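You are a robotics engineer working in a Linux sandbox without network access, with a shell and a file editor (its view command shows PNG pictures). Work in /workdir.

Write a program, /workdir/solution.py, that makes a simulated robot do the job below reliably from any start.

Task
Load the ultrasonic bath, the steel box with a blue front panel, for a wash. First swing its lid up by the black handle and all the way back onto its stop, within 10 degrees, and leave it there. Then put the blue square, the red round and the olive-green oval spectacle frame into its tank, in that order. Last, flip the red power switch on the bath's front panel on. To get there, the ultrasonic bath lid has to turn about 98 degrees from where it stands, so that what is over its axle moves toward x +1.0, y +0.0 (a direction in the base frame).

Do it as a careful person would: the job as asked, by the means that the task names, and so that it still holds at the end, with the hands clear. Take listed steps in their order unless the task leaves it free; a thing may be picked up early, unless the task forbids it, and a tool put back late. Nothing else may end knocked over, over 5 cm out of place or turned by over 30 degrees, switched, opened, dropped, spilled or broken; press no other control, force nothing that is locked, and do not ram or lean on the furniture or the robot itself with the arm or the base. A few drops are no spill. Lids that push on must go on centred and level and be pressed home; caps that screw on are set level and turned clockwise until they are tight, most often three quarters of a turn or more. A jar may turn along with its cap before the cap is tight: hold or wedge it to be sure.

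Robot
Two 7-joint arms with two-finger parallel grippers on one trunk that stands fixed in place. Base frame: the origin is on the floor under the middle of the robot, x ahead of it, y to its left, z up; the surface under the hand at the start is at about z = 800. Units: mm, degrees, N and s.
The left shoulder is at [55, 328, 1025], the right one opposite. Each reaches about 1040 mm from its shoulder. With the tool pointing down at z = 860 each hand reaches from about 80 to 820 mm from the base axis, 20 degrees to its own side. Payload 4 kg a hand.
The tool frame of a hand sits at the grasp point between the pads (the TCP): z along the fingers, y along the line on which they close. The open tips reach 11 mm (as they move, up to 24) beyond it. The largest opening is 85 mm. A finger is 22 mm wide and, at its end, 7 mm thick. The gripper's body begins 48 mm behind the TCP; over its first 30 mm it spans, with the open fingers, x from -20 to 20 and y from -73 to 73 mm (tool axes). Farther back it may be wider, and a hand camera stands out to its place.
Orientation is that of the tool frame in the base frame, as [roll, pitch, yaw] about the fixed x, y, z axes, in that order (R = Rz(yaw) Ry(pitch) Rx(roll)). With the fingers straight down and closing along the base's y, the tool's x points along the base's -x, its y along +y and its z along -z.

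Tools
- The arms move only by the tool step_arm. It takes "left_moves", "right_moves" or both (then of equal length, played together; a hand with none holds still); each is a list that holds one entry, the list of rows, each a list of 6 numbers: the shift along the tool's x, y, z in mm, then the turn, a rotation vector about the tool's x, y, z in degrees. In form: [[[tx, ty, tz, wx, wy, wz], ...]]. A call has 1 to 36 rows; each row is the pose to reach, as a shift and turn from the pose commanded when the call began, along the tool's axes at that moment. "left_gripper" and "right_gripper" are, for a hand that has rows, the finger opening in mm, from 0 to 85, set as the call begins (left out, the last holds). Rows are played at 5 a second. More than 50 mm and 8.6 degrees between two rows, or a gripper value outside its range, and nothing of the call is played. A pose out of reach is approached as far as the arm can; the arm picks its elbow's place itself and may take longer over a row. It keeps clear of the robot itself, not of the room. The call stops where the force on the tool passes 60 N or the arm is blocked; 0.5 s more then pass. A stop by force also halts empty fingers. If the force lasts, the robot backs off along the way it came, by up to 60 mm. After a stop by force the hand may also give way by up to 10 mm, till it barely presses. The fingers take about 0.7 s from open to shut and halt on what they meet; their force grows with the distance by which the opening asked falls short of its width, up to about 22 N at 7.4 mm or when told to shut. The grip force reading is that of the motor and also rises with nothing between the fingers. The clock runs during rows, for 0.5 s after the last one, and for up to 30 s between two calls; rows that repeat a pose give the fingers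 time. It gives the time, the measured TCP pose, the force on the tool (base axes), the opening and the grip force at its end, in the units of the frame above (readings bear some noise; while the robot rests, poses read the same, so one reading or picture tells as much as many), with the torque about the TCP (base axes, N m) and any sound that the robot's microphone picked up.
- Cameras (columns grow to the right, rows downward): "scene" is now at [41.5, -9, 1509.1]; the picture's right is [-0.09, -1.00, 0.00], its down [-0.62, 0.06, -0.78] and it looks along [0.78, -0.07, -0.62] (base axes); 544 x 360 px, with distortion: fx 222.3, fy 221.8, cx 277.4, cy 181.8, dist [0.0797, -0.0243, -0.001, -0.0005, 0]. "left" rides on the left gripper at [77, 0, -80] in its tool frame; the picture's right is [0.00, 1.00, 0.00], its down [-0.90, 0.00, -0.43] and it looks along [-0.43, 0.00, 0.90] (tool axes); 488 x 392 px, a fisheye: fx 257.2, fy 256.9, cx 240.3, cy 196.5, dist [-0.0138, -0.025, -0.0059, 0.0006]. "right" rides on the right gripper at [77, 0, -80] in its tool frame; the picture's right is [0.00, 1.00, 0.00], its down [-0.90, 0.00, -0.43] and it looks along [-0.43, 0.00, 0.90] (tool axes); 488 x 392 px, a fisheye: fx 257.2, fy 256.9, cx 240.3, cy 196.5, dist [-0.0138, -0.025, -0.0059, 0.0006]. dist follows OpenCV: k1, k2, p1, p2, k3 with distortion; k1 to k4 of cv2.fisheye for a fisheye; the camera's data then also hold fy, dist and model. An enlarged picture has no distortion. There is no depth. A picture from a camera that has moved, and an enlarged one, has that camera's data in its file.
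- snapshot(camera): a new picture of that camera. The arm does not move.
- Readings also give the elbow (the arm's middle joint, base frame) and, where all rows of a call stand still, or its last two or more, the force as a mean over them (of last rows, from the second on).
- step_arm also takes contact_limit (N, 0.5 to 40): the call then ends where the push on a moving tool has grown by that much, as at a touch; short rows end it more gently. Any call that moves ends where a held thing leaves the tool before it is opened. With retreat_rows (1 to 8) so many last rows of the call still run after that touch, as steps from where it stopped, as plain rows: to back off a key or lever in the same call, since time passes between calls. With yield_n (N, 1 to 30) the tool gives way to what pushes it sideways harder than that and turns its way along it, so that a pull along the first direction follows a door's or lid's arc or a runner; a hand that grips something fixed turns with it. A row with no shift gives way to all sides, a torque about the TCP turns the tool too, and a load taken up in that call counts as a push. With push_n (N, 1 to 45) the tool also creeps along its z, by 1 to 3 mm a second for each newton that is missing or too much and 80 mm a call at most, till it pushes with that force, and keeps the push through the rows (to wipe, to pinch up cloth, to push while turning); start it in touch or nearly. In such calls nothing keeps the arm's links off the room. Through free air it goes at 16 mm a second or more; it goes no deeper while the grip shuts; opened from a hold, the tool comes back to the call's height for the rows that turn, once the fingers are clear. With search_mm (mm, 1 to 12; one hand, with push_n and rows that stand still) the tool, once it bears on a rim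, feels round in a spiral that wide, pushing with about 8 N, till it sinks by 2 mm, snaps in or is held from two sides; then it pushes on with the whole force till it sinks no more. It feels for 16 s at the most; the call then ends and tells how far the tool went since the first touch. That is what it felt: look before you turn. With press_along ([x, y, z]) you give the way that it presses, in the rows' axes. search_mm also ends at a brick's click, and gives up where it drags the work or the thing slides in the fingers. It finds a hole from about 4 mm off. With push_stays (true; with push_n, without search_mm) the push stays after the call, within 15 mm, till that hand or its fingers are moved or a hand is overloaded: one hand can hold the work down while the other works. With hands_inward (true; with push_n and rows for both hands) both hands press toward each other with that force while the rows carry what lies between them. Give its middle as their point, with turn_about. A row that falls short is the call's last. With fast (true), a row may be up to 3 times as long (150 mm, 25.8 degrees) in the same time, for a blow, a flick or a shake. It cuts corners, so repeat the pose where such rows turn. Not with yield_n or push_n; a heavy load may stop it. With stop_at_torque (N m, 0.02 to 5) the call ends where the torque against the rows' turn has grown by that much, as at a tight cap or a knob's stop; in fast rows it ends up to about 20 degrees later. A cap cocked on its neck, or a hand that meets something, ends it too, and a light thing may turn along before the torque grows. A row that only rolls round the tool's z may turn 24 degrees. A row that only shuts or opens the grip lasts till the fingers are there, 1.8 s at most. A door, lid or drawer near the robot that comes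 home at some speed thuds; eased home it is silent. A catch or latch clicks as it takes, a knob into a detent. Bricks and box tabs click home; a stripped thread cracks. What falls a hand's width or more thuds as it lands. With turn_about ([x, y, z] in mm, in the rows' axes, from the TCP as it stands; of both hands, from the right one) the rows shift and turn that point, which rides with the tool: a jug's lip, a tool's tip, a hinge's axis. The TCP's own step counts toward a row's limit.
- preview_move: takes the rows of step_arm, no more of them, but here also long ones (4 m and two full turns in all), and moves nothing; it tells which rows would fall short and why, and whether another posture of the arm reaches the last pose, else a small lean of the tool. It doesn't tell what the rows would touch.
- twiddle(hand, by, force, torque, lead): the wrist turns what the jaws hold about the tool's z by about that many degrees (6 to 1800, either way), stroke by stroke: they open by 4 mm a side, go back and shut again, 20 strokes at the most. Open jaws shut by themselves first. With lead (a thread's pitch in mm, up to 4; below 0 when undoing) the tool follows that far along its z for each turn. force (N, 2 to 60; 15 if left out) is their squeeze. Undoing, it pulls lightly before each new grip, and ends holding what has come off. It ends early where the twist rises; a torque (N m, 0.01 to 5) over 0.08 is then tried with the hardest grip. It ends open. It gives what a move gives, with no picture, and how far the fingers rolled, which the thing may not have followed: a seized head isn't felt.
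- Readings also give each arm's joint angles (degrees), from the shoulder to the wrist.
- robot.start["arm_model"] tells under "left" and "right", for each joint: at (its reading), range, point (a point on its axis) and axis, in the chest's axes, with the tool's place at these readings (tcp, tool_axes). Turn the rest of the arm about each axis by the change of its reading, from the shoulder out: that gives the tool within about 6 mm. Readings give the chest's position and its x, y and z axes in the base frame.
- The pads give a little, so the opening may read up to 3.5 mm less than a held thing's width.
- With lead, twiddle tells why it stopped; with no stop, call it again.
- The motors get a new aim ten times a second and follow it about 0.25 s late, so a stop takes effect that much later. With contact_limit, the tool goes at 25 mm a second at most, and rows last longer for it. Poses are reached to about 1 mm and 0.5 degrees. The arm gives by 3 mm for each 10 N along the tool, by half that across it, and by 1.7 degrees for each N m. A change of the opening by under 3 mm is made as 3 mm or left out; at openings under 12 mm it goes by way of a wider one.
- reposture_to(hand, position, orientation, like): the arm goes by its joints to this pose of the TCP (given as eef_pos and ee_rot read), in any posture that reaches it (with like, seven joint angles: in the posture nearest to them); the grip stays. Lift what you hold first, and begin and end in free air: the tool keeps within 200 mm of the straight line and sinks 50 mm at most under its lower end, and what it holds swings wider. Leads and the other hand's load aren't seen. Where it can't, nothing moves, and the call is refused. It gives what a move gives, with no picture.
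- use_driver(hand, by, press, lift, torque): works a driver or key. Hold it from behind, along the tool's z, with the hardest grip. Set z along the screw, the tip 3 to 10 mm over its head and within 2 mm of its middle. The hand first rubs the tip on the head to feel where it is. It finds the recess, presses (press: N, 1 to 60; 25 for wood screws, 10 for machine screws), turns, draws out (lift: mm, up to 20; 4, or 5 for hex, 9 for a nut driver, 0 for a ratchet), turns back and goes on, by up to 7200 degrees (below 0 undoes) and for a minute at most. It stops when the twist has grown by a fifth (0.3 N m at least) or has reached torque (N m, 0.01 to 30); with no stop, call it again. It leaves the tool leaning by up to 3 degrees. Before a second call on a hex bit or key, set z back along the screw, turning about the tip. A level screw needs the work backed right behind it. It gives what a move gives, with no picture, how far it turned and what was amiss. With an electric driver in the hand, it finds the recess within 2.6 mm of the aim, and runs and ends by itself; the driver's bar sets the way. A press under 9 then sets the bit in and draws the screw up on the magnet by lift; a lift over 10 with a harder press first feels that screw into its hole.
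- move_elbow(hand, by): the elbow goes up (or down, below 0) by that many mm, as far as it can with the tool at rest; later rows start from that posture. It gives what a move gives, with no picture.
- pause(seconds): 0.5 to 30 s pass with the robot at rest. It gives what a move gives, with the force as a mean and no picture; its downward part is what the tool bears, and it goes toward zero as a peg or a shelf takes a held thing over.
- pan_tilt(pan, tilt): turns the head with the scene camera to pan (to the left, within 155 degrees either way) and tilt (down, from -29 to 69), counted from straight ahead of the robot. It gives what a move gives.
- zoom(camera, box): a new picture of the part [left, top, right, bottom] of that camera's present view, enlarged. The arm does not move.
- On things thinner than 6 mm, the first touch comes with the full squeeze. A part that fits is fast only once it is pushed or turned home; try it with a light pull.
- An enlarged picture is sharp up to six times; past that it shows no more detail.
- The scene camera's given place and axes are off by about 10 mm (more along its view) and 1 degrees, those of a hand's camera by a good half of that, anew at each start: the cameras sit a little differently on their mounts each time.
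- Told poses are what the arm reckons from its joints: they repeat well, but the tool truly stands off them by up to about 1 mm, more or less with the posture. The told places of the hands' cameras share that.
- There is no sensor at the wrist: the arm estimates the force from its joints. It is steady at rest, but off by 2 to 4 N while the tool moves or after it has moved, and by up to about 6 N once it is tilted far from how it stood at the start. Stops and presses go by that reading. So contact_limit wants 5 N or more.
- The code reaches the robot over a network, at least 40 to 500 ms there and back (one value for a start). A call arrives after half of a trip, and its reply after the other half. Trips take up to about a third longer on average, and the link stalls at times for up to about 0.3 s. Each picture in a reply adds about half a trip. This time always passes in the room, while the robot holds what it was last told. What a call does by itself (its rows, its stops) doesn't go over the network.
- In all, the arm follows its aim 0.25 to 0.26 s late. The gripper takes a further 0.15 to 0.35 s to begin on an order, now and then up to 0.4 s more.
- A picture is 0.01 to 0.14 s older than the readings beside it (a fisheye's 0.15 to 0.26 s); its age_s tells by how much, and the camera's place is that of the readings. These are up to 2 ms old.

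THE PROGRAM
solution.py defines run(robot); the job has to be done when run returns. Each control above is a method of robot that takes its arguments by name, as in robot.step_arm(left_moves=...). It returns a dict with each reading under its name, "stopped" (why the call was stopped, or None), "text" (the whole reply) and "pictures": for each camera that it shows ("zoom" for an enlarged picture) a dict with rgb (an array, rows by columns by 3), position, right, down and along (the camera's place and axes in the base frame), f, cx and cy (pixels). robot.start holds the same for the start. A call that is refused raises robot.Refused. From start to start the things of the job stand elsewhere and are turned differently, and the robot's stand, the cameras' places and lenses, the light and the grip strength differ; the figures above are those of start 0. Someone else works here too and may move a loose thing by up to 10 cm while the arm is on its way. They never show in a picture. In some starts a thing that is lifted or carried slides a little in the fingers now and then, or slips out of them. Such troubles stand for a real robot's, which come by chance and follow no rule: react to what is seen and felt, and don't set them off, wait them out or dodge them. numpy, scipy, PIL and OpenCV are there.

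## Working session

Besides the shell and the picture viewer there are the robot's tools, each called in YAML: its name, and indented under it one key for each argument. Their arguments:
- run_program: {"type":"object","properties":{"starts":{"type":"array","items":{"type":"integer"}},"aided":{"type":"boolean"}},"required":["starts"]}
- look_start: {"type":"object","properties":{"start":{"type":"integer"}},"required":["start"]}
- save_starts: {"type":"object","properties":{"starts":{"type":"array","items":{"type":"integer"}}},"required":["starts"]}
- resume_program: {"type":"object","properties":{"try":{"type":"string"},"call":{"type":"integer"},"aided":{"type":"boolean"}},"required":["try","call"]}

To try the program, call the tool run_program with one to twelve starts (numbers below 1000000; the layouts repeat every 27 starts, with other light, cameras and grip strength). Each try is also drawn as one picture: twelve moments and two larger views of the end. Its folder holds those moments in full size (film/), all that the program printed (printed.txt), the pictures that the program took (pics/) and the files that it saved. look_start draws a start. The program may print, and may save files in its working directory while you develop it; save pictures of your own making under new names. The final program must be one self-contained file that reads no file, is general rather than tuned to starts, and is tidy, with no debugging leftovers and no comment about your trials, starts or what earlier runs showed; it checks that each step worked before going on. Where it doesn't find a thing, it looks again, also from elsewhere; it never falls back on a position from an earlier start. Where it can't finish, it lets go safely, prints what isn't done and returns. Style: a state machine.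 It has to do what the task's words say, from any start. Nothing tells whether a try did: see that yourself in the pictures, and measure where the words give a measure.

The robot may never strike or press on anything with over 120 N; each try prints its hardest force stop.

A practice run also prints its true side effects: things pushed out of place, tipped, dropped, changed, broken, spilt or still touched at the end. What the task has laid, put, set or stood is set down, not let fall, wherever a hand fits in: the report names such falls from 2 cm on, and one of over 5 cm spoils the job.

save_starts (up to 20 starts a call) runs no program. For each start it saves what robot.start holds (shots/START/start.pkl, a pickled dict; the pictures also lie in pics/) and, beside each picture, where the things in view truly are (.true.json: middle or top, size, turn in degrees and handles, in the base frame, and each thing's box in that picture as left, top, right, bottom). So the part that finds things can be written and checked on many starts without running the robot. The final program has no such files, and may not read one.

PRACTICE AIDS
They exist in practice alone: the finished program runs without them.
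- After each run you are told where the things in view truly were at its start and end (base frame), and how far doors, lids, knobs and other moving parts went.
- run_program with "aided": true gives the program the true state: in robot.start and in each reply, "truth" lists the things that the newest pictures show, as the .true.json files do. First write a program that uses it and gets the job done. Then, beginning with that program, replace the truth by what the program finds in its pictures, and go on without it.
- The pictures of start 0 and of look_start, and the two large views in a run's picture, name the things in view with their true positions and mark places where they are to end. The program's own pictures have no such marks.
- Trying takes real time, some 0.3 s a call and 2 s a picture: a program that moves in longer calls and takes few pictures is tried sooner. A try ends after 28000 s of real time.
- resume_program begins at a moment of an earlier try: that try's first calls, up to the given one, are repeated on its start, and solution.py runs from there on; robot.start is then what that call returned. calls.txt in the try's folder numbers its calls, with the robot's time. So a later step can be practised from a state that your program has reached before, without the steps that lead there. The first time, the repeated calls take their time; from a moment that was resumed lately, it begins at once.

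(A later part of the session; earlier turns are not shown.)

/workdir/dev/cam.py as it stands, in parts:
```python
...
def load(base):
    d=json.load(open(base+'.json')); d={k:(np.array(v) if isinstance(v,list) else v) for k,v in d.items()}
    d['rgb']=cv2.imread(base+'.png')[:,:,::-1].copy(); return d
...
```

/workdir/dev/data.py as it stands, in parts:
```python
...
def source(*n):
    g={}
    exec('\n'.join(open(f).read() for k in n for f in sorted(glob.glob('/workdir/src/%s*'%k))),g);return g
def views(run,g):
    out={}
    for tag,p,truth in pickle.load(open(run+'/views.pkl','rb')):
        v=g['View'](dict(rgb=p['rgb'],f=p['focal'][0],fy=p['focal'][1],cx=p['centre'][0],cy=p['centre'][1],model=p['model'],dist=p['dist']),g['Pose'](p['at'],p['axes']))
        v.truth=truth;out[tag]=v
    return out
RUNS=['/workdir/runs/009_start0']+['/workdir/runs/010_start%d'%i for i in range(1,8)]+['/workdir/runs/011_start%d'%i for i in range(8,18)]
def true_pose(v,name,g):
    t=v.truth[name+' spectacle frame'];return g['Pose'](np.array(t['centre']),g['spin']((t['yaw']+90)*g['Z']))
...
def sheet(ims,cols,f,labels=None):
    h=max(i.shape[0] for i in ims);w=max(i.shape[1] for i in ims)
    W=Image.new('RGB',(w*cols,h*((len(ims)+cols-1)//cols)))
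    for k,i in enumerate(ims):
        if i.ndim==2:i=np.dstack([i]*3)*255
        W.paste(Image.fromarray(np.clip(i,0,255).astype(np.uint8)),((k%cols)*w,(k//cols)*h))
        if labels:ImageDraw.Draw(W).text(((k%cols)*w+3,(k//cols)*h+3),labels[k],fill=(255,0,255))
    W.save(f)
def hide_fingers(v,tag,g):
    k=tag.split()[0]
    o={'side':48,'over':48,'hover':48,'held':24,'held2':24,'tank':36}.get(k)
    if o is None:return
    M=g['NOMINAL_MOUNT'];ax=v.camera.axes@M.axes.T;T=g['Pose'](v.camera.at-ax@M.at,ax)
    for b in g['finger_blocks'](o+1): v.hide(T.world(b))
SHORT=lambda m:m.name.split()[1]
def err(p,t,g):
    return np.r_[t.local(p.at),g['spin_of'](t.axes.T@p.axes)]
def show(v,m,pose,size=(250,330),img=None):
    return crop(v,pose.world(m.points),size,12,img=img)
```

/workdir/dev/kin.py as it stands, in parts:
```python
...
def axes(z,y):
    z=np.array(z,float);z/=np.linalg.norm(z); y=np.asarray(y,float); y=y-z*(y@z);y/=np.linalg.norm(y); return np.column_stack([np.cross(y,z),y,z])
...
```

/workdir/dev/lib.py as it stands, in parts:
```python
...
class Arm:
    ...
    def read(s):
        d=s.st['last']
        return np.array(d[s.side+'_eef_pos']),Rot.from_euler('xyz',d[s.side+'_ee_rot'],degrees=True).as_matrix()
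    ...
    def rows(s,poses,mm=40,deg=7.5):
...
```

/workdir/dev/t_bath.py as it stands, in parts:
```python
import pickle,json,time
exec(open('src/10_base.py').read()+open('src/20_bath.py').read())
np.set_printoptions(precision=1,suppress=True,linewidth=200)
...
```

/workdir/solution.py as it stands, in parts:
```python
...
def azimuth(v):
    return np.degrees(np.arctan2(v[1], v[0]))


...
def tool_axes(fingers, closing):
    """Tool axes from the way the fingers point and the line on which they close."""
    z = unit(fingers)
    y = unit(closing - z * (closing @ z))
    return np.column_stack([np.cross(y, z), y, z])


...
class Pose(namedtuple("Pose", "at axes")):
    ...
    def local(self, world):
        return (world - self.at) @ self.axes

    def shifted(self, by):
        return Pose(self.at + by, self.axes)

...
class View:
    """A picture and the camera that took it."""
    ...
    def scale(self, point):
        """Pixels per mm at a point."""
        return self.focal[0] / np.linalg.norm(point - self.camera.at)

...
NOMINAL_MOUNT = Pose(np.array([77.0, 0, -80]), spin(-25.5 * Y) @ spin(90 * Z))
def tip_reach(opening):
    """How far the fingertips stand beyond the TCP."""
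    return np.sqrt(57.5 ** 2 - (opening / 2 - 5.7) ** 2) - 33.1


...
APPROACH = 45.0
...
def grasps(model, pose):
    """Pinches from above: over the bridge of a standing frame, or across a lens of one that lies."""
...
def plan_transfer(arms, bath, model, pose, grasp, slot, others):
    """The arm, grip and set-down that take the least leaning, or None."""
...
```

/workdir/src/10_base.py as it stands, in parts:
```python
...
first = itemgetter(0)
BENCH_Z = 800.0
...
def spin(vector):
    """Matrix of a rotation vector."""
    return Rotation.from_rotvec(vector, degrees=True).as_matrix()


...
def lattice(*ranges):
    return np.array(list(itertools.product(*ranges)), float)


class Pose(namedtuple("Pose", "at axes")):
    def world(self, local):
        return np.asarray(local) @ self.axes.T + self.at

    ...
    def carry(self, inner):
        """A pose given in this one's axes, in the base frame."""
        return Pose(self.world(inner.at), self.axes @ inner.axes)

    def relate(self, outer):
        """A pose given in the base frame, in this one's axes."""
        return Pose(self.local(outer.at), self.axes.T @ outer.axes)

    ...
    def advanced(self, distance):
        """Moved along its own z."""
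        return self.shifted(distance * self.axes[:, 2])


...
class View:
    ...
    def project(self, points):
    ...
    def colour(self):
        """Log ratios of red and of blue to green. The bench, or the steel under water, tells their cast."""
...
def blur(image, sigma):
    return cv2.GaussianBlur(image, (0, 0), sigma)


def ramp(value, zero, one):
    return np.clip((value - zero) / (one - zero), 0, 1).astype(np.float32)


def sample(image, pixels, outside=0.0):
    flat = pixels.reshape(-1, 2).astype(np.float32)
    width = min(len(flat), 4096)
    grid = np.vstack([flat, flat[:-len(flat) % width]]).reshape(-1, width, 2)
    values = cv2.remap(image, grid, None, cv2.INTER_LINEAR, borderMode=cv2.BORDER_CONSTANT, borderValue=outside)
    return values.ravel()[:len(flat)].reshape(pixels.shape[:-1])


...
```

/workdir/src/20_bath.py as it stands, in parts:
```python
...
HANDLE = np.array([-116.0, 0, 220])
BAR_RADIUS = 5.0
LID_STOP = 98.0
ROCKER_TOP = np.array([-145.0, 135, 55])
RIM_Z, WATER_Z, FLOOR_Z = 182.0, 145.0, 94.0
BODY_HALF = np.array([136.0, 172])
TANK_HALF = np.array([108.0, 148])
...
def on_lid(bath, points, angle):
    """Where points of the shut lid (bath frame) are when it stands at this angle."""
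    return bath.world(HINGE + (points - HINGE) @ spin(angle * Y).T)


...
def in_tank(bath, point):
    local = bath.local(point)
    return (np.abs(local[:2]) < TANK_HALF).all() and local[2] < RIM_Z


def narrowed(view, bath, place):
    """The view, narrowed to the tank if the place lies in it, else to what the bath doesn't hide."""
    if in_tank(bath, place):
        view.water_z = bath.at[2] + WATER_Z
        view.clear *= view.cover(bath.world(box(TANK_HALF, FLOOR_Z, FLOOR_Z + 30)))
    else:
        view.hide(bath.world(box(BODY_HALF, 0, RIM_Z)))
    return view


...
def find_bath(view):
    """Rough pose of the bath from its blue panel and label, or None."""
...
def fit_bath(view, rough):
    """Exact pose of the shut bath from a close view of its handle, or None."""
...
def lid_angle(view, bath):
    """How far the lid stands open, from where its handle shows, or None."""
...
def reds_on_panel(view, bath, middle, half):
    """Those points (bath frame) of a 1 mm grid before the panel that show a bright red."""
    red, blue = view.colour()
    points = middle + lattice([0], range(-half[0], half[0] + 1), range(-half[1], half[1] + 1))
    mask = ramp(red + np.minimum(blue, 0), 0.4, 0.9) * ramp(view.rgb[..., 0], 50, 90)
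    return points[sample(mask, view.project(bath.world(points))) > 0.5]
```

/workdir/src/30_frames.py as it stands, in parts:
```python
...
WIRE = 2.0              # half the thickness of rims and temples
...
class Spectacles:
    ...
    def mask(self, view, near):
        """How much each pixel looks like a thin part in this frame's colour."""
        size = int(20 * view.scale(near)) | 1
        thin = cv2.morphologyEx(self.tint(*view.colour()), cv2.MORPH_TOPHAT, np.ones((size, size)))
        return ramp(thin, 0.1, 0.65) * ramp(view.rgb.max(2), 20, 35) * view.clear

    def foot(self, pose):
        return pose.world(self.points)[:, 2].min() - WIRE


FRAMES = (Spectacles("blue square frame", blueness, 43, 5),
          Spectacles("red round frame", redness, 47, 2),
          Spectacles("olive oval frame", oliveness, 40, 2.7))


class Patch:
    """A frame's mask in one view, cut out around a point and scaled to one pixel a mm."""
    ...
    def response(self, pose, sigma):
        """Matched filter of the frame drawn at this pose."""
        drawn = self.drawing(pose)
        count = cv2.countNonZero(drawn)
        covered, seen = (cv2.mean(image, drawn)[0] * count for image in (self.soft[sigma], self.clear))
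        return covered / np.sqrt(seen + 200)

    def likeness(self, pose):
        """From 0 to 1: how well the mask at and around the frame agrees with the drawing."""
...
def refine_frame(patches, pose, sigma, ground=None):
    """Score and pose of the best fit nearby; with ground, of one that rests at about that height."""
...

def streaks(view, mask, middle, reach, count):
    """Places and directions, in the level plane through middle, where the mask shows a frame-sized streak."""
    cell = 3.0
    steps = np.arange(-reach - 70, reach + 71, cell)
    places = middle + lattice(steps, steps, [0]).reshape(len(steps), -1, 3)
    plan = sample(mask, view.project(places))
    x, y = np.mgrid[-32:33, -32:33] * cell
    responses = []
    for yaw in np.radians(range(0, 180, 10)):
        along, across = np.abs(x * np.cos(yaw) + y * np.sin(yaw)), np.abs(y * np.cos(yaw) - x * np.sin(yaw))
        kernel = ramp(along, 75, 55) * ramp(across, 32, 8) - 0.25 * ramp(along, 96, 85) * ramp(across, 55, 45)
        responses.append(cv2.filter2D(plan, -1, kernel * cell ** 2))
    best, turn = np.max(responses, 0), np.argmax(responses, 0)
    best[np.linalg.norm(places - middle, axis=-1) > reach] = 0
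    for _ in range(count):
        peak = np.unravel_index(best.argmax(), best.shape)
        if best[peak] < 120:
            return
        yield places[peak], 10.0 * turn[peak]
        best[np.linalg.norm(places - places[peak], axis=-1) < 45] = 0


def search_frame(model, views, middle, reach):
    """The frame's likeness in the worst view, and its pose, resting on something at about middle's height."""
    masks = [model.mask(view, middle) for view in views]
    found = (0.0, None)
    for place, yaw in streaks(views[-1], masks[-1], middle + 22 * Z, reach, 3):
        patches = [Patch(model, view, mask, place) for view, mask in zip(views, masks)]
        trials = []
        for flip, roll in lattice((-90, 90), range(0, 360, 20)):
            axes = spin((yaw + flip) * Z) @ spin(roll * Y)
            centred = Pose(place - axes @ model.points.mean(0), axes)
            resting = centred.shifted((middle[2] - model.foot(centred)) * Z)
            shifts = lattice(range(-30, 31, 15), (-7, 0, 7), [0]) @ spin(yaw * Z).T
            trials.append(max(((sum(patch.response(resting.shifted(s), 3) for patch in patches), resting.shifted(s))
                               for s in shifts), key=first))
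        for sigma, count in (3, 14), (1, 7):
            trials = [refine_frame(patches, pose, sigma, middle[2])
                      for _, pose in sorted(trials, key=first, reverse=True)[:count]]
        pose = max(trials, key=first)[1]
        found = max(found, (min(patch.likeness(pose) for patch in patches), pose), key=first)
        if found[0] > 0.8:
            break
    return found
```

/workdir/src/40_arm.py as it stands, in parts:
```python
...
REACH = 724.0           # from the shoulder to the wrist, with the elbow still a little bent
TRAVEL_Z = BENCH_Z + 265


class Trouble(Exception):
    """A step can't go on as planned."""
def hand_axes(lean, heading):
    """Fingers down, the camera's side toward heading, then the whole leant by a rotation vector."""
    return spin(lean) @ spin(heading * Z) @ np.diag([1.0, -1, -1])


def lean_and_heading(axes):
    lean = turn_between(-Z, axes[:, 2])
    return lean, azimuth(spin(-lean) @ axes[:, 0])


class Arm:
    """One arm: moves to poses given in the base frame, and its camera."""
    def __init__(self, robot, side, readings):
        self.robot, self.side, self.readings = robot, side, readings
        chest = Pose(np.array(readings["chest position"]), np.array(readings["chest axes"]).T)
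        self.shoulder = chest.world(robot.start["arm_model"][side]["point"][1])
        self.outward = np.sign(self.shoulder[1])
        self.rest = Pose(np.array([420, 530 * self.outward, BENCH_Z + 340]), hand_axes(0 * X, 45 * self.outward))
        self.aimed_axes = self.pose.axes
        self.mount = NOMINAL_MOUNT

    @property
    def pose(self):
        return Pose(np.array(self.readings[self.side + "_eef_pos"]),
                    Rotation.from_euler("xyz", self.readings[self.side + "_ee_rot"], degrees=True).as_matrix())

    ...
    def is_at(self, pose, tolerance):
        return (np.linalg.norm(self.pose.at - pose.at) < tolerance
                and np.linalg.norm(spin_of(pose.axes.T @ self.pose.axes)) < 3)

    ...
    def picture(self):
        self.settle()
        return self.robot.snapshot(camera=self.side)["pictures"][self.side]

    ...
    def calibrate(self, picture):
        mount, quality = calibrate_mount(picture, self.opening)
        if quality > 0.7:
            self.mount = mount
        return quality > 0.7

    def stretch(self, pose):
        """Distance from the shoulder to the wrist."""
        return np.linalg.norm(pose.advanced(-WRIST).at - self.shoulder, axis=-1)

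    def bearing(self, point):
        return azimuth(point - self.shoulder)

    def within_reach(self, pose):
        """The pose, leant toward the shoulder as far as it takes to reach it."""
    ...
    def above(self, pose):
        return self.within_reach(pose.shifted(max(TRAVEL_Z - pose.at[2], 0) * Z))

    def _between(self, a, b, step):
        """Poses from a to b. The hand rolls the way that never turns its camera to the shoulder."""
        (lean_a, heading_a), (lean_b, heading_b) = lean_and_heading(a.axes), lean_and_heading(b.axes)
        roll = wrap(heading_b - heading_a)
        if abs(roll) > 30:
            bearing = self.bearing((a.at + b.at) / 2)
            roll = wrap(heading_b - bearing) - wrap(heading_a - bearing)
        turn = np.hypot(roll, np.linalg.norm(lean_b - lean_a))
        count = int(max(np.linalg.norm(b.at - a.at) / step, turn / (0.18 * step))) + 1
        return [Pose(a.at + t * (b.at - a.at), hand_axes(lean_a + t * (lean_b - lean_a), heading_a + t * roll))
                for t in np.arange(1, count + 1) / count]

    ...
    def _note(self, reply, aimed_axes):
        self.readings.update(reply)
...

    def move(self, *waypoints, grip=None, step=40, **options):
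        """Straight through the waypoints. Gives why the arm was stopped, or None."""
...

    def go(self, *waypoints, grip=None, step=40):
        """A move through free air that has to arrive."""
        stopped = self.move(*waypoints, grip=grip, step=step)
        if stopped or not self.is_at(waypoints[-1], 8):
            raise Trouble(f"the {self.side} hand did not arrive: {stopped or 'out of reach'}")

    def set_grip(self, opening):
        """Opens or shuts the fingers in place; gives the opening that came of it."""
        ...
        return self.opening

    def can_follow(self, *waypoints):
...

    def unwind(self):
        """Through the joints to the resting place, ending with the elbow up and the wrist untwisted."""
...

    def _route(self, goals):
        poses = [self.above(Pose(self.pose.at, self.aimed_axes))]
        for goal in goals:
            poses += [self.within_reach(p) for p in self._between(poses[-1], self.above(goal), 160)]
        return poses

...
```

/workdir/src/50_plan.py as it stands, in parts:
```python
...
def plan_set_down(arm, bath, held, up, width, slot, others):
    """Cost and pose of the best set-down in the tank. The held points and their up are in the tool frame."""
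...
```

View /workdir/runs/011_start12/pics/049_right.png

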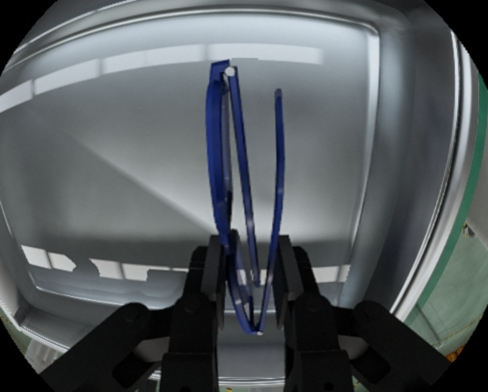

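```bash
cd /workdir/dev && cat > t10.py <<'EOF'
from data import *
g=source(10,20,30);F=g['FRAMES'];Z=g['Z'];Pose=g['Pose'];spin=g['spin']
def tool(v):
    M=g['NOMINAL_MOUNT'];ax=v.camera.axes@M.axes.T;return Pose(v.camera.at-ax@M.at,ax)
def fit_held(model,view,hand,pose):
    patch=g['Patch'](model,view,model.mask(view,pose.at),pose.at)
    def moved(x):
        turn=spin(x[2]*hand.axes[:,1])
        return Pose(hand.world([x[0],0,x[1]])+turn@(pose.at-hand.at),turn@pose.axes)
    trials=g['lattice'](range(-30,31,10),(0,10),range(-45,46,15))
    start=max(trials,key=lambda x:patch.response(moved(x),3))
    x,_=g['climb'](lambda x:patch.response(moved(x),3),start,[4,4,6],2)
    _,p=g['refine_frame']([patch],moved(x),1)
    return patch.likeness(p),p,x
ims=[];lab=[];rows=[]
for r in RUNS:
    V=views(r,g)
    for t,v in V.items():hide_fingers(v,t,g)
    for m in F:
        n=SHORT(m)
        if 'held2 '+n not in V:continue
        t=true_pose(V['over '+n],n,g)
        q,p=g['search_frame'](m,[V['side '+n],V['over '+n]],np.array([*t.at[:2],802]),100)
        held=tool(V['hover '+n]).advanced(45).relate(p)
        for k in('held','held2'):
            v=V[k+' '+n];h=tool(v);q,p2,x=fit_held(m,v,h,h.carry(held));t2=true_pose(v,n,g)
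            e=err(p2,t2,g);rows.append([q,*x,*e]);
            if q<0.6 or abs(e[1])>6 or abs(e[3])>7 or abs(e[2])>6:
                print(r[-7:],k,n,np.array(rows[-1]),v.truth[n+' spectacle frame']['tilt'])
                ims+=[show(v,m,p2,(200,330)),show(v,m,p2,(200,330),m.mask(v,p2.at))];lab+=[r[-7:]+k,'%.2f'%q]
R=np.array(rows);print(R.min(0),np.median(R,0),R.max(0),sep='\n')
if ims:sheet(ims[:20],10,'/workdir/pics/m2.png',lab)
EOF
time python t10.py | tail -40
```

```text
_start0 held square [ 0.91 -6.    2.   15.   -1.01 -0.9   5.44  7.25  0.93  0.74] 1
_start0 held2 square [ 0.88 -6.   10.   15.   -1.3   0.83 -3.98 12.23  7.08 -0.24] 7
_start1 held2 oval [ 0.85  6.    0.   18.   -1.7   5.76 -1.64 18.05 -1.33 -3.25] 2
_start2 held round [  0.79  12.    30.   -33.    -2.47   1.87 -33.09 -34.5    0.46  -2.74] 0
_start2 held oval [ 0.88  0.   10.   12.   -1.05  3.9  -7.09 12.83 -0.68 -0.69] 3
_start2 held2 oval [ 0.82  0.   10.    9.   -2.03  6.55 -6.74 13.05  3.44 -3.92] 2
_start4 held square [  0.94   4.     0.   -15.    -1.68  -2.3    0.31  -8.28  -1.61  -0.32] 1
_start5 held2 square [  0.88   8.     0.   -15.    -2.9    0.35   6.2   -8.94  -1.7   -2.28] 1
_start5 held2 oval [  0.9   12.    -2.   -15.    -2.15   0.88   4.31  -7.09   0.35  -0.71] 0
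_start8 held2 square [ 0.82  0.   -6.    6.   -4.51  2.14  6.25  6.96  0.02 -5.76] 1
_start8 held oval [  0.85   8.    14.   -27.    -1.98   2.71 -11.51 -21.18  -1.2    1.39] 2
_start8 held2 oval [  0.86  10.     6.   -30.    -1.3    2.63  -2.84 -22.18  -0.97   0.74] 2
_start9 held round [  0.74  10.    46.   -24.    -1.48   4.62 -39.76 -21.62   4.82  -5.32] 1
start10 held oval [  0.8   16.     0.   -36.    -2.94   4.21  12.84 -20.99   0.51  -2.13] 0
start12 held oval [  0.84  14.    34.   -39.    -1.68  11.56  -9.93 -35.24   1.05  -0.28] 2
start13 held square [  0.69  10.    16.   -30.    -4.42   2.78 -12.97 -30.89   0.33  -1.55] 1
start13 held2 square [  0.85  14.    10.   -30.    -0.48   3.06  -0.37 -25.68  -2.13   1.95] 1
start14 held square [  0.79   0.    10.     0.    -2.54  -2.21 -10.64   0.52  -1.94  -2.7 ] 1
start15 held oval [ 0.89 -6.    4.    9.   -2.13  2.13  2.94  7.55  0.27 -1.16] 4
start15 held2 oval [ 0.8  -4.    4.    9.   -2.39  6.84 -2.6  13.15  3.37 -2.62] 1
start17 held square [ 0.88 -8.    0.   24.   -2.99  2.06  0.12 12.87  1.35  0.83] 1
[  0.69  -8.   -10.   -39.    -4.51  -2.57 -39.76 -35.24  -5.92  -5.76]
[ 0.92  2.    2.   -3.   -1.38  0.54  0.99 -0.19 -0.22 -0.62]
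[ 0.96 22.   46.   24.    0.73 11.56 12.84 18.05  7.08  1.95]
real	0m36.222s
user	0m35.994s
sys	0m0.332s
```

```bash
cd /workdir && python - <<'EOF'
s=open('src/30_frames.py').read()
s=s.replace('''def streaks(view''','''def confirm_frame(model, views, pose, ground=None):
    """Likeness in the worst view, and pose, of a frame that should be about there."""
    patches = [Patch(model, view, model.mask(view, pose.at), pose.at) for view in views]
    for sigma in 3, 1:
        _, pose = refine_frame(patches, pose, sigma, ground)
    return min(patch.likeness(pose) for patch in patches), pose


def streaks(view''')
s+='''

def find_dish(view):
    """The most orange place on the bench: the frames' dish, if it is in view."""
    red, blue = view.colour()
    orange = ramp(red, 0.2, 0.4) * ramp(blue, -0.25, -0.45) * ramp(view.rgb[..., 0], 60, 100)
    places = lattice(range(150, 900, 10), range(-800, 800, 10), [BENCH_Z])
    return places[blur(sample(orange, view.project(places)).reshape(75, -1), 6).argmax()]
'''
open('src/30_frames.py','w').write(s)
EOF
cd dev && cat > t11.py <<'EOF'
from data import *
from multiprocessing import Pool
g=source(10,20,30);F=g['FRAMES'];Z=g['Z'];Pose=g['Pose'];spin=g['spin']
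def tool(v):
    M=g['NOMINAL_MOUNT'];ax=v.camera.axes@M.axes.T;return Pose(v.camera.at-ax@M.at,ax)
def one(r):
    cv2.setNumThreads(1)
    V=views(r,g);R={}
    for t,v in V.items():hide_fingers(v,t,g)
    R['dish']=[g['find_dish'](V[k])-true_pose(V['over square'],'round',g).at for k in('scene','scene2','scene3')]
    R['rebath']=[g['find_bath'](V[k]).at-g['find_bath'](V['scene']).at for k in('scene2','scene3')]
    R['display']=[[len(g['reds_on_panel'](V[t],g['find_bath'](V[t]),np.array([-137,-20,55]),(55,30))) for t in('scene2','scene3')]]
    for m in F:
        n=SHORT(m)
        if 'held2 '+n not in V:continue
        t=true_pose(V['over '+n],n,g)
        q,p=g['search_frame'](m,[V['side '+n],V['over '+n]],np.array([*t.at[:2],802]),100)
        R.setdefault('two',[]).append([q,*err(p,t,g)])
        q,p=g['confirm_frame'](m,[V['side '+n],V['over '+n],V['hover '+n]],p,802)
        R.setdefault('three',[]).append([q,*err(p,t,g)])
        held=tool(V['hover '+n]).advanced(45).relate(p)
        for k in('held','held2'):
            v=V[k+' '+n];h=tool(v)
            for m2 in F:
                R.setdefault(k+(' right' if m2 is m else ' wrong'),[]).append([g['confirm_frame'](m2,[v],h.carry(held))[0]])
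    return R
if __name__=='__main__':
    A=Pool(2).map(one,RUNS)
    for k in A[0]:
        R=np.array(sum([a.get(k,[]) for a in A],[]));print(k,'min',R.min(0),'med',np.median(R,0),'max',R.max(0))
EOF
time python t11.py
```

```text
dish min [-76. -19. -27.] med [-46.   0. -27.] max [  9.  20. -27.]
rebath min [-1. -3.  0.] med [0. 0. 0.] max [1. 2. 0.]
display min [  0 309] med [  0.  651.5] max [  0 850]
two min [ 0.77 -3.04 -3.08 -3.6  -2.18 -2.03 -0.75] med [ 0.9  -1.27  0.85  0.68  1.5  -1.99  0.01] max [0.93 1.04 2.38 7.66 4.38 0.02 1.02]
three min [ 0.75 -2.39 -3.05 -4.32 -2.27 -2.02 -1.19] med [ 0.89 -1.12  0.6   0.45  0.8  -0.    0.  ] max [0.93 0.81 2.02 7.88 4.45 2.01 1.02]
held right min [0.77] med [0.94] max [0.96]
held wrong min [0.] med [0.] max [0.68]
held2 right min [0.75] med [0.91] max [0.94]
held2 wrong min [0.] med [0.] max [0.19]
real	0m31.935s
user	1m1.831s
sys	0m1.165s
```

```bash
cd /workdir && python - <<'EOF'
import re
def sub(f,a,b):
    s=open(f).read();assert s.count(a)==1,(f,a,s.count(a));open(f,'w').write(s.replace(a,b))
f='src/20_bath.py'
sub(f,'''ROCKER_TOP = np.array([-145.0, 135, 55])
''','''ROCKER_TOP = np.array([-145.0, 135, 55])
DISPLAY = np.array([-137.0, -20, 55])
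''')
sub(f,'''def narrowed(view''','''def ground_under(bath, point):
    """The place on the tank's floor, or on the bench, under a point."""
    low = np.array([*point[:2], BENCH_Z + 2])
    return np.array([*point[:2], bath.at[2] + FLOOR_Z]) if in_tank(bath, low) else low


def narrowed(view''')
f='src/30_frames.py'
sub(f,'''        return pose.world(self.points)[:, 2].min() - WIRE
''','''        return pose.world(self.points)[:, 2].min() - WIRE

    def resting(self, pose, ground, tolerance=np.inf):
        """The pose, put onto the ground if it is that near to it."""
        drop = ground - self.foot(pose)
        return pose.shifted(drop * Z) if abs(drop) < tolerance else pose
''')
sub(f,'''            centred = Pose(place - axes @ model.points.mean(0), axes)
            resting = centred.shifted((middle[2] - model.foot(centred)) * Z)
''','''            resting = model.resting(Pose(place - axes @ model.points.mean(0), axes), middle[2])
''')
f='src/40_arm.py'
sub(f,'''        self.mount = NOMINAL_MOUNT

''','''        self.mount = NOMINAL_MOUNT
        self.fence = Pose(np.array([2000.0, 0, 0]), np.eye(3))      # the hand crosses on its near side only

''')
sub(f,'''    def _between(self''','''    def vantage(self, pose):
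        """Above the pose, as far as that is on the near side of the fence."""
        return self.above(pose.shifted(-max(self.fence.local(pose.at)[0], 0) * self.fence.axes[:, 0]))

    def _between(self''')
sub(f,'''    def go(self, *waypoints, grip=None, step=40):
        """A move through free air that has to arrive."""
        stopped = self.move(*waypoints, grip=grip, step=step)
''','''    def go(self, *waypoints, **options):
        """A move through free air that has to arrive."""
        stopped = self.move(*waypoints, **options)
''')
s=open(f).read()
s=s[:s.index('    def _route(self')]+'''    def _route(self, goal):
        here = Pose(self.pose.at, self.aimed_axes)
        poses = [self.above(here)]
        for stop in self.vantage(here), self.vantage(goal), self.above(goal):
            poses += [self.within_reach(p) for p in self._between(poses[-1], stop, 160)]
        return poses

    def travel(self, goal, grip=None):
        """Up, and across everything on the bench to above the goal."""
        if not self.can_follow(*self._route(goal)):
            self.park(afresh=True)
            if not self.can_follow(*self._route(goal)):
                raise Trouble(f"the {self.side} arm finds no way")
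        self.go(*self._route(goal), grip=grip)
        if self.readings[self.side + "_elbow"][2] < TRAVEL_Z + 50:
            self._note(self.robot.move_elbow(hand=self.side, by=150), self.aimed_axes)

    def park(self, afresh=False):
        if not self.parked:
            stopped = self.move(*self._route(self.rest))
            if stopped:
                raise Trouble(f"the {self.side} hand was stopped on its way out: {stopped}")
        shoulder_lift = self.readings[self.side + "_joint angles"][1]
        if afresh or not self.parked or shoulder_lift < 0:
            self.unwind()

    def lower(self, pose):
        """Straight down to about the pose, until something bears the load. Gives the height over the pose."""
        for _ in range(2):
            if not self.move(pose.shifted(20 * Z), contact_limit=9):
                self.move(pose.shifted(-12 * Z), contact_limit=6)
            height = self.pose.at[2] - pose.at[2]
            if height < 10 or self.opening < EMPTY:
                break
            self.move(self.pose.shifted(10 * Z))
        return height
'''
s=s.replace('''TRAVEL_Z = BENCH_Z + 265
''','''TRAVEL_Z = BENCH_Z + 265
EMPTY = 5.0             # shut fingers that come closer than this hold nothing
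''')
open(f,'w').write(s)
EOF
cat > src/55_lid.py <<'EOF'


# ---------------------------------------------------------------- hand poses at the bath

def facing(bath, pitch):
    """Tool axes with the fingers toward the bath, this far below level, one over the other."""
    axes = bath.axes @ spin(pitch * Y)
    return tool_axes(axes[:, 0], axes[:, 2])


def handle_vantage(bath):
    return Pose(bath.world(HANDLE), facing(bath, 55)).advanced(-108)


class LidWork:
    """The hand carries the handle well past the lid's balance, as far as it reaches with that grip;
    from there its shut fingertips push the handle on to the stop."""

    def __init__(self, arm, bath):
        self.bath = bath
        self.yaw = arm.bearing(on_lid(bath, HANDLE, LID_STOP))
        for self.carried_to in range(80, 60, -1):
            if max(arm.stretch(self.holding(self.carried_to).advanced(-d)) for d in (0, 32)) < REACH:
                break
        for self.push_pitch in range(48, 20, -1):
            if arm.stretch(self.pushing(LID_STOP + 1.5)) < REACH + 4:
                break
        self.approach = self.pushing(80).advanced(-70).shifted(-150 * bath.axes[:, 0])

    def holding(self, angle):
        return Pose(on_lid(self.bath, HANDLE, angle), facing(self.bath, self.carried_to - 22)).advanced(-13)

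    def pushing(self, angle):
        axes = hand_axes((self.push_pitch - 90) * (spin(self.yaw * Z) @ Y), self.yaw)
        return Pose(on_lid(self.bath, HANDLE, angle) + 8 * axes[:, 0], axes).advanced(-tip_reach(0) - BAR_RADIUS)
EOF
cat > src/60_job.py <<'EOF'


# ---------------------------------------------------------------- the job

PATIENCE = 7            # how often a state may be entered for the same step
LIKELY = 0.6            # the least likeness at which a frame counts as seen
HEAD_POSES = ((0, 48), (-35, 42), (35, 42), (0, 30))
PRESSES = ((15, 9), (28, 14), (40, 19))     # force limit and stroke of the tries at the switch


class Errand:
    """What is known about one frame and its way into the tank."""

    def __init__(self, model, slot):
        self.model, self.slot = model, slot
        self.pose = None            # where it was last seen
        self.lookouts = None        # the looks that are still to be taken in a search for it
        self.views = []
        self.misses = 0
        self.transfer = None        # set while it is in the hand
        self.in_hand = None         # its pose in the tool frame
        self.snags = []             # its points where it met something on the way down into the tank
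        self.set_down = False
        self.loaded = False


class Job:
    """The state machine. A state is a method that does one step, checks it and gives the next state."""

    def __init__(self, robot):
        self.robot = robot
        readings = dict(robot.start)
        self.arms = [Arm(robot, side, readings) for side in ("left", "right")]
        self.errands = [Errand(model, slot) for model, slot in zip(FRAMES, SLOTS)]
        self.bath = self.bath_arm = self.lid_work = None
        self.lid = 0.0
        self.lid_on_stop = False
        self.presses = 0
        self.powered = False

    def run(self):
        visits = Counter()
        state = self.make_room
        while state:
            visits[state, self.errand] += 1
            if visits[state, self.errand] > PATIENCE:
                state = self.give_up
            try:
                state = state()
            except (Trouble, self.robot.Refused) as trouble:
                print(f"{state.__name__}: {trouble}")
                state = None if state == self.give_up else self.recover
        undone = ([] if self.lid_on_stop else ["the lid is not back on its stop"]) + [
            f"the {e.model.name} is not in the tank" for e in self.errands if not e.loaded] + (
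            [] if self.powered else ["the power is not on"])
        print("Not done: " + "; ".join(undone) if undone else "Done.")

    # ---- shared by the states

    @property
    def errand(self):
        """The frame whose turn it is."""
        return next((errand for errand in self.errands if not errand.loaded), None)

    def next_state(self):
        if self.bath is None:
            return self.measure_bath
        if not self.lid_on_stop:
            return self.check_lid
        if self.errand:
            return self.view_frame if self.errand.pose else self.locate_frame
        return self.press_switch

    def park(self, but=None):
        for arm in self.arms:
            if arm is not but:
                arm.park()

    def bring(self, arm, goal, grip=None):
        self.park(but=arm)
        arm.travel(goal, grip)

    def nearest_arm(self, point):
        return min(self.arms, key=lambda arm: np.linalg.norm(arm.shoulder - point))

    def survey(self):
        """A wide view from the head that shows the bath, and the bath's rough pose in it."""
        self.park()
        for pan, tilt in HEAD_POSES:
            self.robot.pan_tilt(pan=pan, tilt=tilt)
            view = View(self.robot.snapshot(camera="scene")["pictures"]["scene"])
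            bath = find_bath(view)
            if bath:
                return view, bath
        raise Trouble("the bath is not to be seen")

    def head_view(self, place):
        self.park()
        wide = View(self.robot.start["pictures"]["scene"])
        ray = place - wide.camera.at
        tilt = np.degrees(np.arctan2(-ray[2], np.hypot(*ray[:2])))
        self.robot.pan_tilt(pan=float(azimuth(place)), tilt=float(min(tilt, 69)))
        half = 280 * wide.scale(place) * np.array([1, 2 / 3])
        reply = self.robot.zoom(camera="scene", box=[*(wide.centre - half).tolist(), *(wide.centre + half).tolist()])
        return View(reply["pictures"]["zoom"])

    def hand_view(self, place):
        arm = self.nearest_arm(place)
        self.bring(arm, arm.vantage(Pose(place, hand_axes(0 * X, arm.bearing(place)))), grip=60)
        return arm.look()

    def find_frames(self, views, place, reach):
        """Notes the frames that the views show round a place. Tells whether the one whose turn it is does."""
        views = [narrowed(view, self.bath, place) for view in views]
        found = False
        for errand in self.errands:
            if errand is self.errand or errand.loaded == in_tank(self.bath, place):
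                likeness, pose = search_frame(errand.model, views, place, reach)
                if likeness > LIKELY:
                    errand.pose = errand.model.resting(pose, place[2], 10)
                    found |= errand is self.errand
        return found

    def lose_frame(self, hint):
        """Lays out the search for the frame: from the head, then from a hand, each from the hint outward."""
        places = [hint, self.bath.at, *lattice((300, 520, 740), range(-550, 551, 220), [0])]
        places = sorted((ground_under(self.bath, p) for p in places), key=lambda p: np.linalg.norm((p - hint)[:2]))
        self.errand.pose = self.errand.transfer = None
        self.errand.lookouts = ([(self.hand_view if in_tank(self.bath, p) else self.head_view, p) for p in places]
                                + [(self.hand_view, p) for p in places[:8]])
        return self.locate_frame

    def obstacles(self):
        """The points of the other frames, and of where this one snagged."""
        others = [e.pose.world(e.model.points) for e in self.errands if e.pose and e is not self.errand]
        return np.concatenate([np.zeros((0, 3)), *others, *self.errand.snags])

    def plan(self):
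        """A way to take the frame into the tank, or None. After a miss another grasp comes first."""
        errand, others = self.errand, self.obstacles()
        choices = grasps(errand.model, errand.pose, others)
        for k in range(len(choices)):
            transfer = plan_transfer(self.arms, self.bath, errand.pose.world(errand.model.points),
                                     choices[(errand.misses + k) % len(choices)], errand.slot, others)
            if transfer:
                return transfer
        return None

    def release(self):
        """Opens the fingers off a frame that rests on something, and rises."""
        arm = self.errand.transfer.arm
        self.errand.pose, self.errand.transfer = arm.pose.carry(self.errand.in_hand), None
        arm.set_grip(arm.opening + 12)
        clear = arm.pose.advanced(-APPROACH)
        arm.move(clear, arm.above(clear))

    def put_back(self):
        """Sets the frame down where it was taken."""
        arm, _, pick, _ = self.errand.transfer
        arm.travel(pick)
        arm.go(arm.above(pick), pick.shifted((TRAVEL_Z - 20 - pick.at[2]) * Z))
        arm.lower(pick)
        self.release()

    def back_off(self):
        """Takes the empty hands off whatever they are at, and out of the way."""
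        for arm in self.arms:
            if not arm.parked:
                arm.set_grip(arm.opening + 8)
                arm.move(arm.pose.advanced(-APPROACH))
        self.park()

    # ---- the bath and its lid

    def make_room(self):
        for arm in self.arms:
            calibrated = arm.calibrate(self.robot.start["pictures"][arm.side])
            arm.unwind()
            if not calibrated:
                arm.calibrate(arm.picture())
        return self.measure_bath

    def measure_bath(self):
        _, rough = self.survey()
        arm = self.nearest_arm(rough.at)
        self.bring(arm, handle_vantage(rough), grip=32)
        for shift in (0, 0, 0), (-30, 40, 20), (-30, -40, 20), (-20, 0, 60):
            arm.go(handle_vantage(rough).shifted(rough.axes @ shift))
            self.bath = fit_bath(arm.look(), rough)
            if self.bath:
                self.bath_arm, self.lid_work = arm, LidWork(arm, self.bath)
                for each in self.arms:
                    each.fence = self.bath.shifted(-10 * self.bath.axes[:, 0])
                return self.grip_handle
        raise Trouble("the lid's handle is not to be seen")

    def grip_handle(self):
        arm, hold = self.bath_arm, self.lid_work.holding(self.lid)
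        arm.go(hold.advanced(-35), grip=32)
        arm.move(hold, contact_limit=10)
        if not (arm.is_at(hold, 6) and abs(arm.set_grip(0) - 2 * BAR_RADIUS) < 4):
            if self.lid < 5:
                self.bath = None
            raise Trouble("the handle is not between the fingers")
        return self.swing_lid

    def swing_lid(self):
        arm = self.bath_arm
        angles = np.linspace(self.lid, self.lid_work.carried_to, 22)
        arc = [self.lid_work.holding(angle) for angle in angles]
        arm.move(*arc[1:], step=30)
        reached = np.argmin([np.linalg.norm(pose.at - arm.pose.at) for pose in arc])
        if angles[reached] < 62 and arm.opening > EMPTY:
            arm.move(*arc[reached::-1], step=30)
            raise Trouble("the lid would not swing up")
        self.lid = angles[reached]
        arm.set_grip(17)
        arm.move(arm.pose.advanced(-32))
        return self.check_lid

    def check_lid(self):
        arm, work = self.bath_arm, self.lid_work
        above_lid = [work.pushing(angle).advanced(-70) for angle in (max(self.lid, 70), LID_STOP)]
        self.bring(arm, work.approach, grip=0)
        for vantage in above_lid[0], handle_vantage(self.bath), above_lid[1]:
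            arm.go(vantage)
            angle = lid_angle(arm.look(), self.bath)
            arm.go(work.approach)
            if angle is not None:
                self.lid, self.lid_on_stop = angle, angle > LID_STOP - 4
                return self.next_state() if self.lid_on_stop else self.seat_lid if angle > 58 else self.grip_handle
        raise Trouble("the lid's handle is not to be seen")

    def seat_lid(self):
        arm, work = self.bath_arm, self.lid_work
        arm.go(work.pushing(self.lid).advanced(-70), work.pushing(self.lid).advanced(-12))
        arm.move(*[work.pushing(angle) for angle in np.linspace(self.lid, LID_STOP + 1.5, 7)],
                 contact_limit=10 + 8 * self.pushes)
        self.pushes = min(self.pushes + 1, 3)
        self.lid = LID_STOP
        arm.move(arm.pose.advanced(-70))
        return self.check_lid

    # ---- the frames

    def locate_frame(self):
        errand = self.errand
        if errand.lookouts is None:
            self.lose_frame(find_dish(self.survey()[0]))
        while errand.lookouts:
            look, place = errand.lookouts.pop(0)
            if self.find_frames([look(place)], place, 200):
                return self.view_frame
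        if errand.set_down:
            print(f"The {errand.model.name} was felt onto the tank's floor and shows nowhere else.")
            return self.count_frame
        print(f"The {errand.model.name} is not to be found.")
        return self.give_up

    def view_frame(self):
        """Two looks from a hand tell where the frame is and how it stands."""
        errand, transfer = self.errand, self.plan()
        place = ground_under(self.bath, errand.pose.at)
        arm = transfer.arm if transfer else self.nearest_arm(place)
        axes = hand_axes(0 * X, lean_and_heading(transfer.pick.axes)[1] if transfer else arm.bearing(place))
        over = arm.vantage(Pose(place, axes))
        aside = 110 * axes[:, 1] * np.sign(axes[:, 1] @ (arm.shoulder - place))
        self.bring(arm, arm.vantage(Pose(over.at + aside, axes)), grip=60)
        errand.views = [arm.look()]
        arm.go(over)
        errand.views.append(arm.look())
        if not self.find_frames(errand.views, place, 160):
            errand.pose = None
            return self.locate_frame if errand.lookouts else self.lose_frame(place)
        if in_tank(self.bath, errand.pose.at) and (errand.set_down or errand.misses > 2 or not self.plan()):
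            return self.count_frame
        errand.set_down = False
        return self.pick_frame

    def pick_frame(self):
        errand, transfer = self.errand, self.plan()
        if not transfer:
            raise Trouble(f"no hand can take the {errand.model.name} as it lies")
        arm, grasp, pick, _ = transfer
        self.bring(arm, pick.advanced(-APPROACH), grip=grasp.opening)
        if arm.move(pick.advanced(-APPROACH), contact_limit=12):
            errand.misses += 1
            raise Trouble(f"something is in the way above the {errand.model.name}")

        place = ground_under(self.bath, errand.pose.at)
        views = [*errand.views, narrowed(arm.look(), self.bath, place)]
        likeness, pose = confirm_frame(errand.model, views, errand.pose, place[2])
        if likeness < LIKELY:
            print(f"The {errand.model.name} is no longer where it was seen.")
            errand.lookouts = []
            return self.view_frame
        pick = pick.shifted((pose.world(errand.pose.local(grasp.point)) - grasp.point) * [1, 1, 0])

        arm.go(pick.advanced(-APPROACH))
        arm.move(pick, contact_limit=7)
        if not arm.is_at(pick, 7):
            errand.misses += 1
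            raise Trouble(f"the fingers met something beside the {errand.model.name}")
        errand.transfer = transfer._replace(pick=pick)
        errand.in_hand = transfer.pick.relate(errand.pose)
        if arm.set_grip(0) < EMPTY:
            errand.misses += 1
            raise Trouble(f"the fingers shut beside the {errand.model.name}")
        return self.lift_frame

    def lift_frame(self):
        errand, arm = self.errand, self.errand.transfer.arm
        clear = arm.pose.advanced(-APPROACH)
        arm.go(clear, arm.above(clear))
        likeness, _ = confirm_frame(errand.model, [arm.look()], arm.pose.carry(errand.in_hand))
        if likeness < 0.45 and arm.opening > EMPTY:
            errand.misses += 1
            self.put_back()
            raise Trouble(f"the {errand.model.name} did not show in the hand")
        return self.set_down_frame

    def set_down_frame(self):
        errand = self.errand
        arm, _, pick, _ = errand.transfer
        held = errand.in_hand.world(errand.model.points)
        if arm.opening < EMPTY:
            raise Trouble("the hand is empty")
        _, place = plan_set_down(arm, self.bath, held, Z @ pick.axes, arm.opening, errand.slot, self.obstacles())
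        if not place:
            raise Trouble(f"there is no free place for the {errand.model.name} in the tank")
        arm.travel(place)
        height = arm.lower(place)
        if arm.opening < EMPTY:
            raise Trouble("the hand is empty")
        if height > 10 * (1 + len(errand.snags)):
            errand.snags.append(place.world(held))
            return self.set_down_frame
        errand.set_down = True
        self.release()
        return self.check_tank

    def check_tank(self):
        place = ground_under(self.bath, self.errand.pose.at)
        arm = next(arm for arm in self.arms if not arm.parked)
        if self.find_frames([arm.look()], place, 200):
            return self.count_frame
        return self.lose_frame(place)

    def count_frame(self):
        self.errand.loaded = True
        return self.next_state()

    # ---- the power

    def press_switch(self):
        arm, bath = self.bath_arm, self.bath
        inward, axes = bath.axes[:, 0], facing(bath, 50)
        touch = Pose(bath.world(ROCKER_TOP) - 7 * axes[:, 1], axes).advanced(-tip_reach(0))
        vantage = touch.shifted(40 * Z - 60 * inward)
        self.bring(arm, vantage, grip=0)
        arm.go(vantage, contact_limit=12)
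        for shift in 0, 30, -30:
            arm.go(vantage.shifted(shift * bath.axes[:, 1]))
            rocker = reds_on_panel(arm.look(), bath, ROCKER_TOP + [3, 0, -9], (30, 30))
            if len(rocker) > 300:
                break
        else:
            raise Trouble("the power switch is not to be seen")
        touch = touch.shifted((rocker[:, 1].mean() - ROCKER_TOP[1]) * bath.axes[:, 1])
        limit, stroke = PRESSES[min(self.presses, len(PRESSES) - 1)]
        self.presses += 1
        arm.go(touch.shifted(-12 * inward))
        arm.move(touch.shifted(stroke * inward), contact_limit=limit)
        arm.go(touch.shifted(-12 * inward), vantage)
        return self.check_power

    def check_power(self):
        self.powered = len(reds_on_panel(*self.survey(), DISPLAY, (55, 30))) > 100
        return None if self.powered else self.press_switch

    # ---- when a step fails

    def recover(self):
        errand = self.errand
        if errand and errand.transfer:
            arm = errand.transfer.arm
            if arm.set_grip(0) > EMPTY:
                return self.set_down_frame
            print(f"The {errand.model.name} is not in the hand.")
            self.lose_frame(arm.pose.at)
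        self.back_off()
        return self.next_state()

    def give_up(self):
        if self.errand and self.errand.transfer:
            self.put_back()
        self.back_off()


def run(robot):
    Job(robot).run()
EOF
sed -i 's/        self.presses = 0/        self.pushes = self.presses = 0/' src/60_job.py
cat > dev/spy.py <<'EOF'


# ---- development only
import pickle
np.set_printoptions(precision=1,suppress=True,linewidth=200)
class Spy:
    def __init__(s,r): s.r=r;s.start=r.start;s.Refused=r.Refused;s.truth={};s.log=open('log.txt','w');s.n=0;s.note(r.start);s.hook=None
    def note(s,d):
        for t in d.get('truth') or []: s.truth[t['name']]=t
    def __getattr__(s,k):
        def f(**a):
            if s.hook: a=s.hook(k,a) or a
            d=getattr(s.r,k)(**a);s.note(d);s.n+=1
            side='left' if 'left_moves' in a or a.get('hand')=='left' else 'right'
            extra=[l[:150] for l in d['text'].split('\n') if not l.startswith(('left_','right_','t:','chest','head')) and 'joints allow' not in l]
            if k in('step_arm','reposture_to','move_elbow'): print(s.n,k,side,d['t'],d[side+'_eef_pos'],'F',d[side+'_force'],'w',d[side+'_grip_width'],'q',np.round(d[side+'_joint angles']),'elb',round(d[side+'_elbow'][2]),extra,file=s.log,flush=True)
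            elif k!='pause': print(s.n,k,extra,file=s.log,flush=True)
            return d
        return f
    def say(s,*a): print('#',*a,file=s.log,flush=True)
STATES='make_room measure_bath grip_handle swing_lid check_lid seat_lid locate_frame view_frame pick_frame lift_frame set_down_frame check_tank count_frame press_switch check_power recover give_up'.split()
def run(robot):
    import functools,traceback
    robot=Spy(robot);say=robot.say;G=globals();keep=[];now=['']
    def state(name):
        f=getattr(Job,name)
        @functools.wraps(f)
        def g(self):
            now[0]=name+(' '+self.errand.model.name.split()[1] if self.errand else '');say('=====',now[0])
            try: return f(self)
            except Trouble as e: say('TROUBLE',e);raise
        setattr(Job,name,g)
    for n in STATES:
        if hasattr(Job,n): state(n)
    def show(x):
        if isinstance(x,Pose): return '%s y%s z%s'%(x.at,np.round(100*x.axes[:,1]).astype(int),np.round(100*x.axes[:,2]).astype(int))
        if isinstance(x,Transfer): return '%s w%.0f o%.0f pick %s %s place %s %s'%(x.arm.side,x.grasp.width,x.grasp.opening,x.pick.at,np.r_[lean_and_heading(x.pick.axes)],x.place.at,np.r_[lean_and_heading(x.place.axes)])
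        if isinstance(x,tuple): return ' '.join(map(show,x))
        if isinstance(x,np.ndarray) and x.ndim==2: return '%d pts %s'%(len(x),x.mean(0) if len(x) else '')
        return '%.2f'%x if isinstance(x,float) else str(x)
    def watch(name):
        f=G[name]
        def g(*a,**k):
            r=f(*a,**k);say(name,a[0].name if isinstance(a[0],Spectacles) else '',show(r))
            if name in('search_frame','confirm_frame'):
                t=robot.truth.get(a[0].name.split()[1]+' spectacle frame')
                if t: say('      true',t['centre'],t['yaw'],t['tilt'])
                keep.append((name,now[0],a[0].name,[id(v) for v in a[1]],[tuple(x) if isinstance(x,Pose) else x for x in a[2:]],r[0],r[1] and tuple(r[1]),t))
                for v in a[1]: views[id(v)]=v
            return r
        G[name]=g
    views={}
    for n in 'calibrate_mount find_bath fit_bath lid_angle reds_on_panel find_dish search_frame confirm_frame plan_transfer'.split(): watch(n)
    job=Job(robot)
    if 'sabotage' in G: sabotage(robot,job,now)
    try: job.run()
    except Exception: traceback.print_exc();raise
    finally:
        pickle.dump((keep,{k:dict(rgb=v.rgb.astype(np.uint8),at=v.camera.at,axes=v.camera.axes,focal=v.focal,centre=v.centre,model=v.model,dist=v.dist,clear=v.clear>0.5,water_z=v.water_z) for k,v in views.items()}),open('seen.pkl','wb'))
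EOF
cat > build.sh <<'EOF'
#!/bin/sh
cd /workdir; cat src/*.py "$@" > solution.py; python -c "import ast;ast.parse(open('solution.py').read())"; wc -l solution.py
EOF
chmod +x build.sh; ./build.sh dev/spy.py; python -m pyflakes solution.py 2>&1 | head
```

```text
1389 solution.py
python3.13: No module named pyflakes
```

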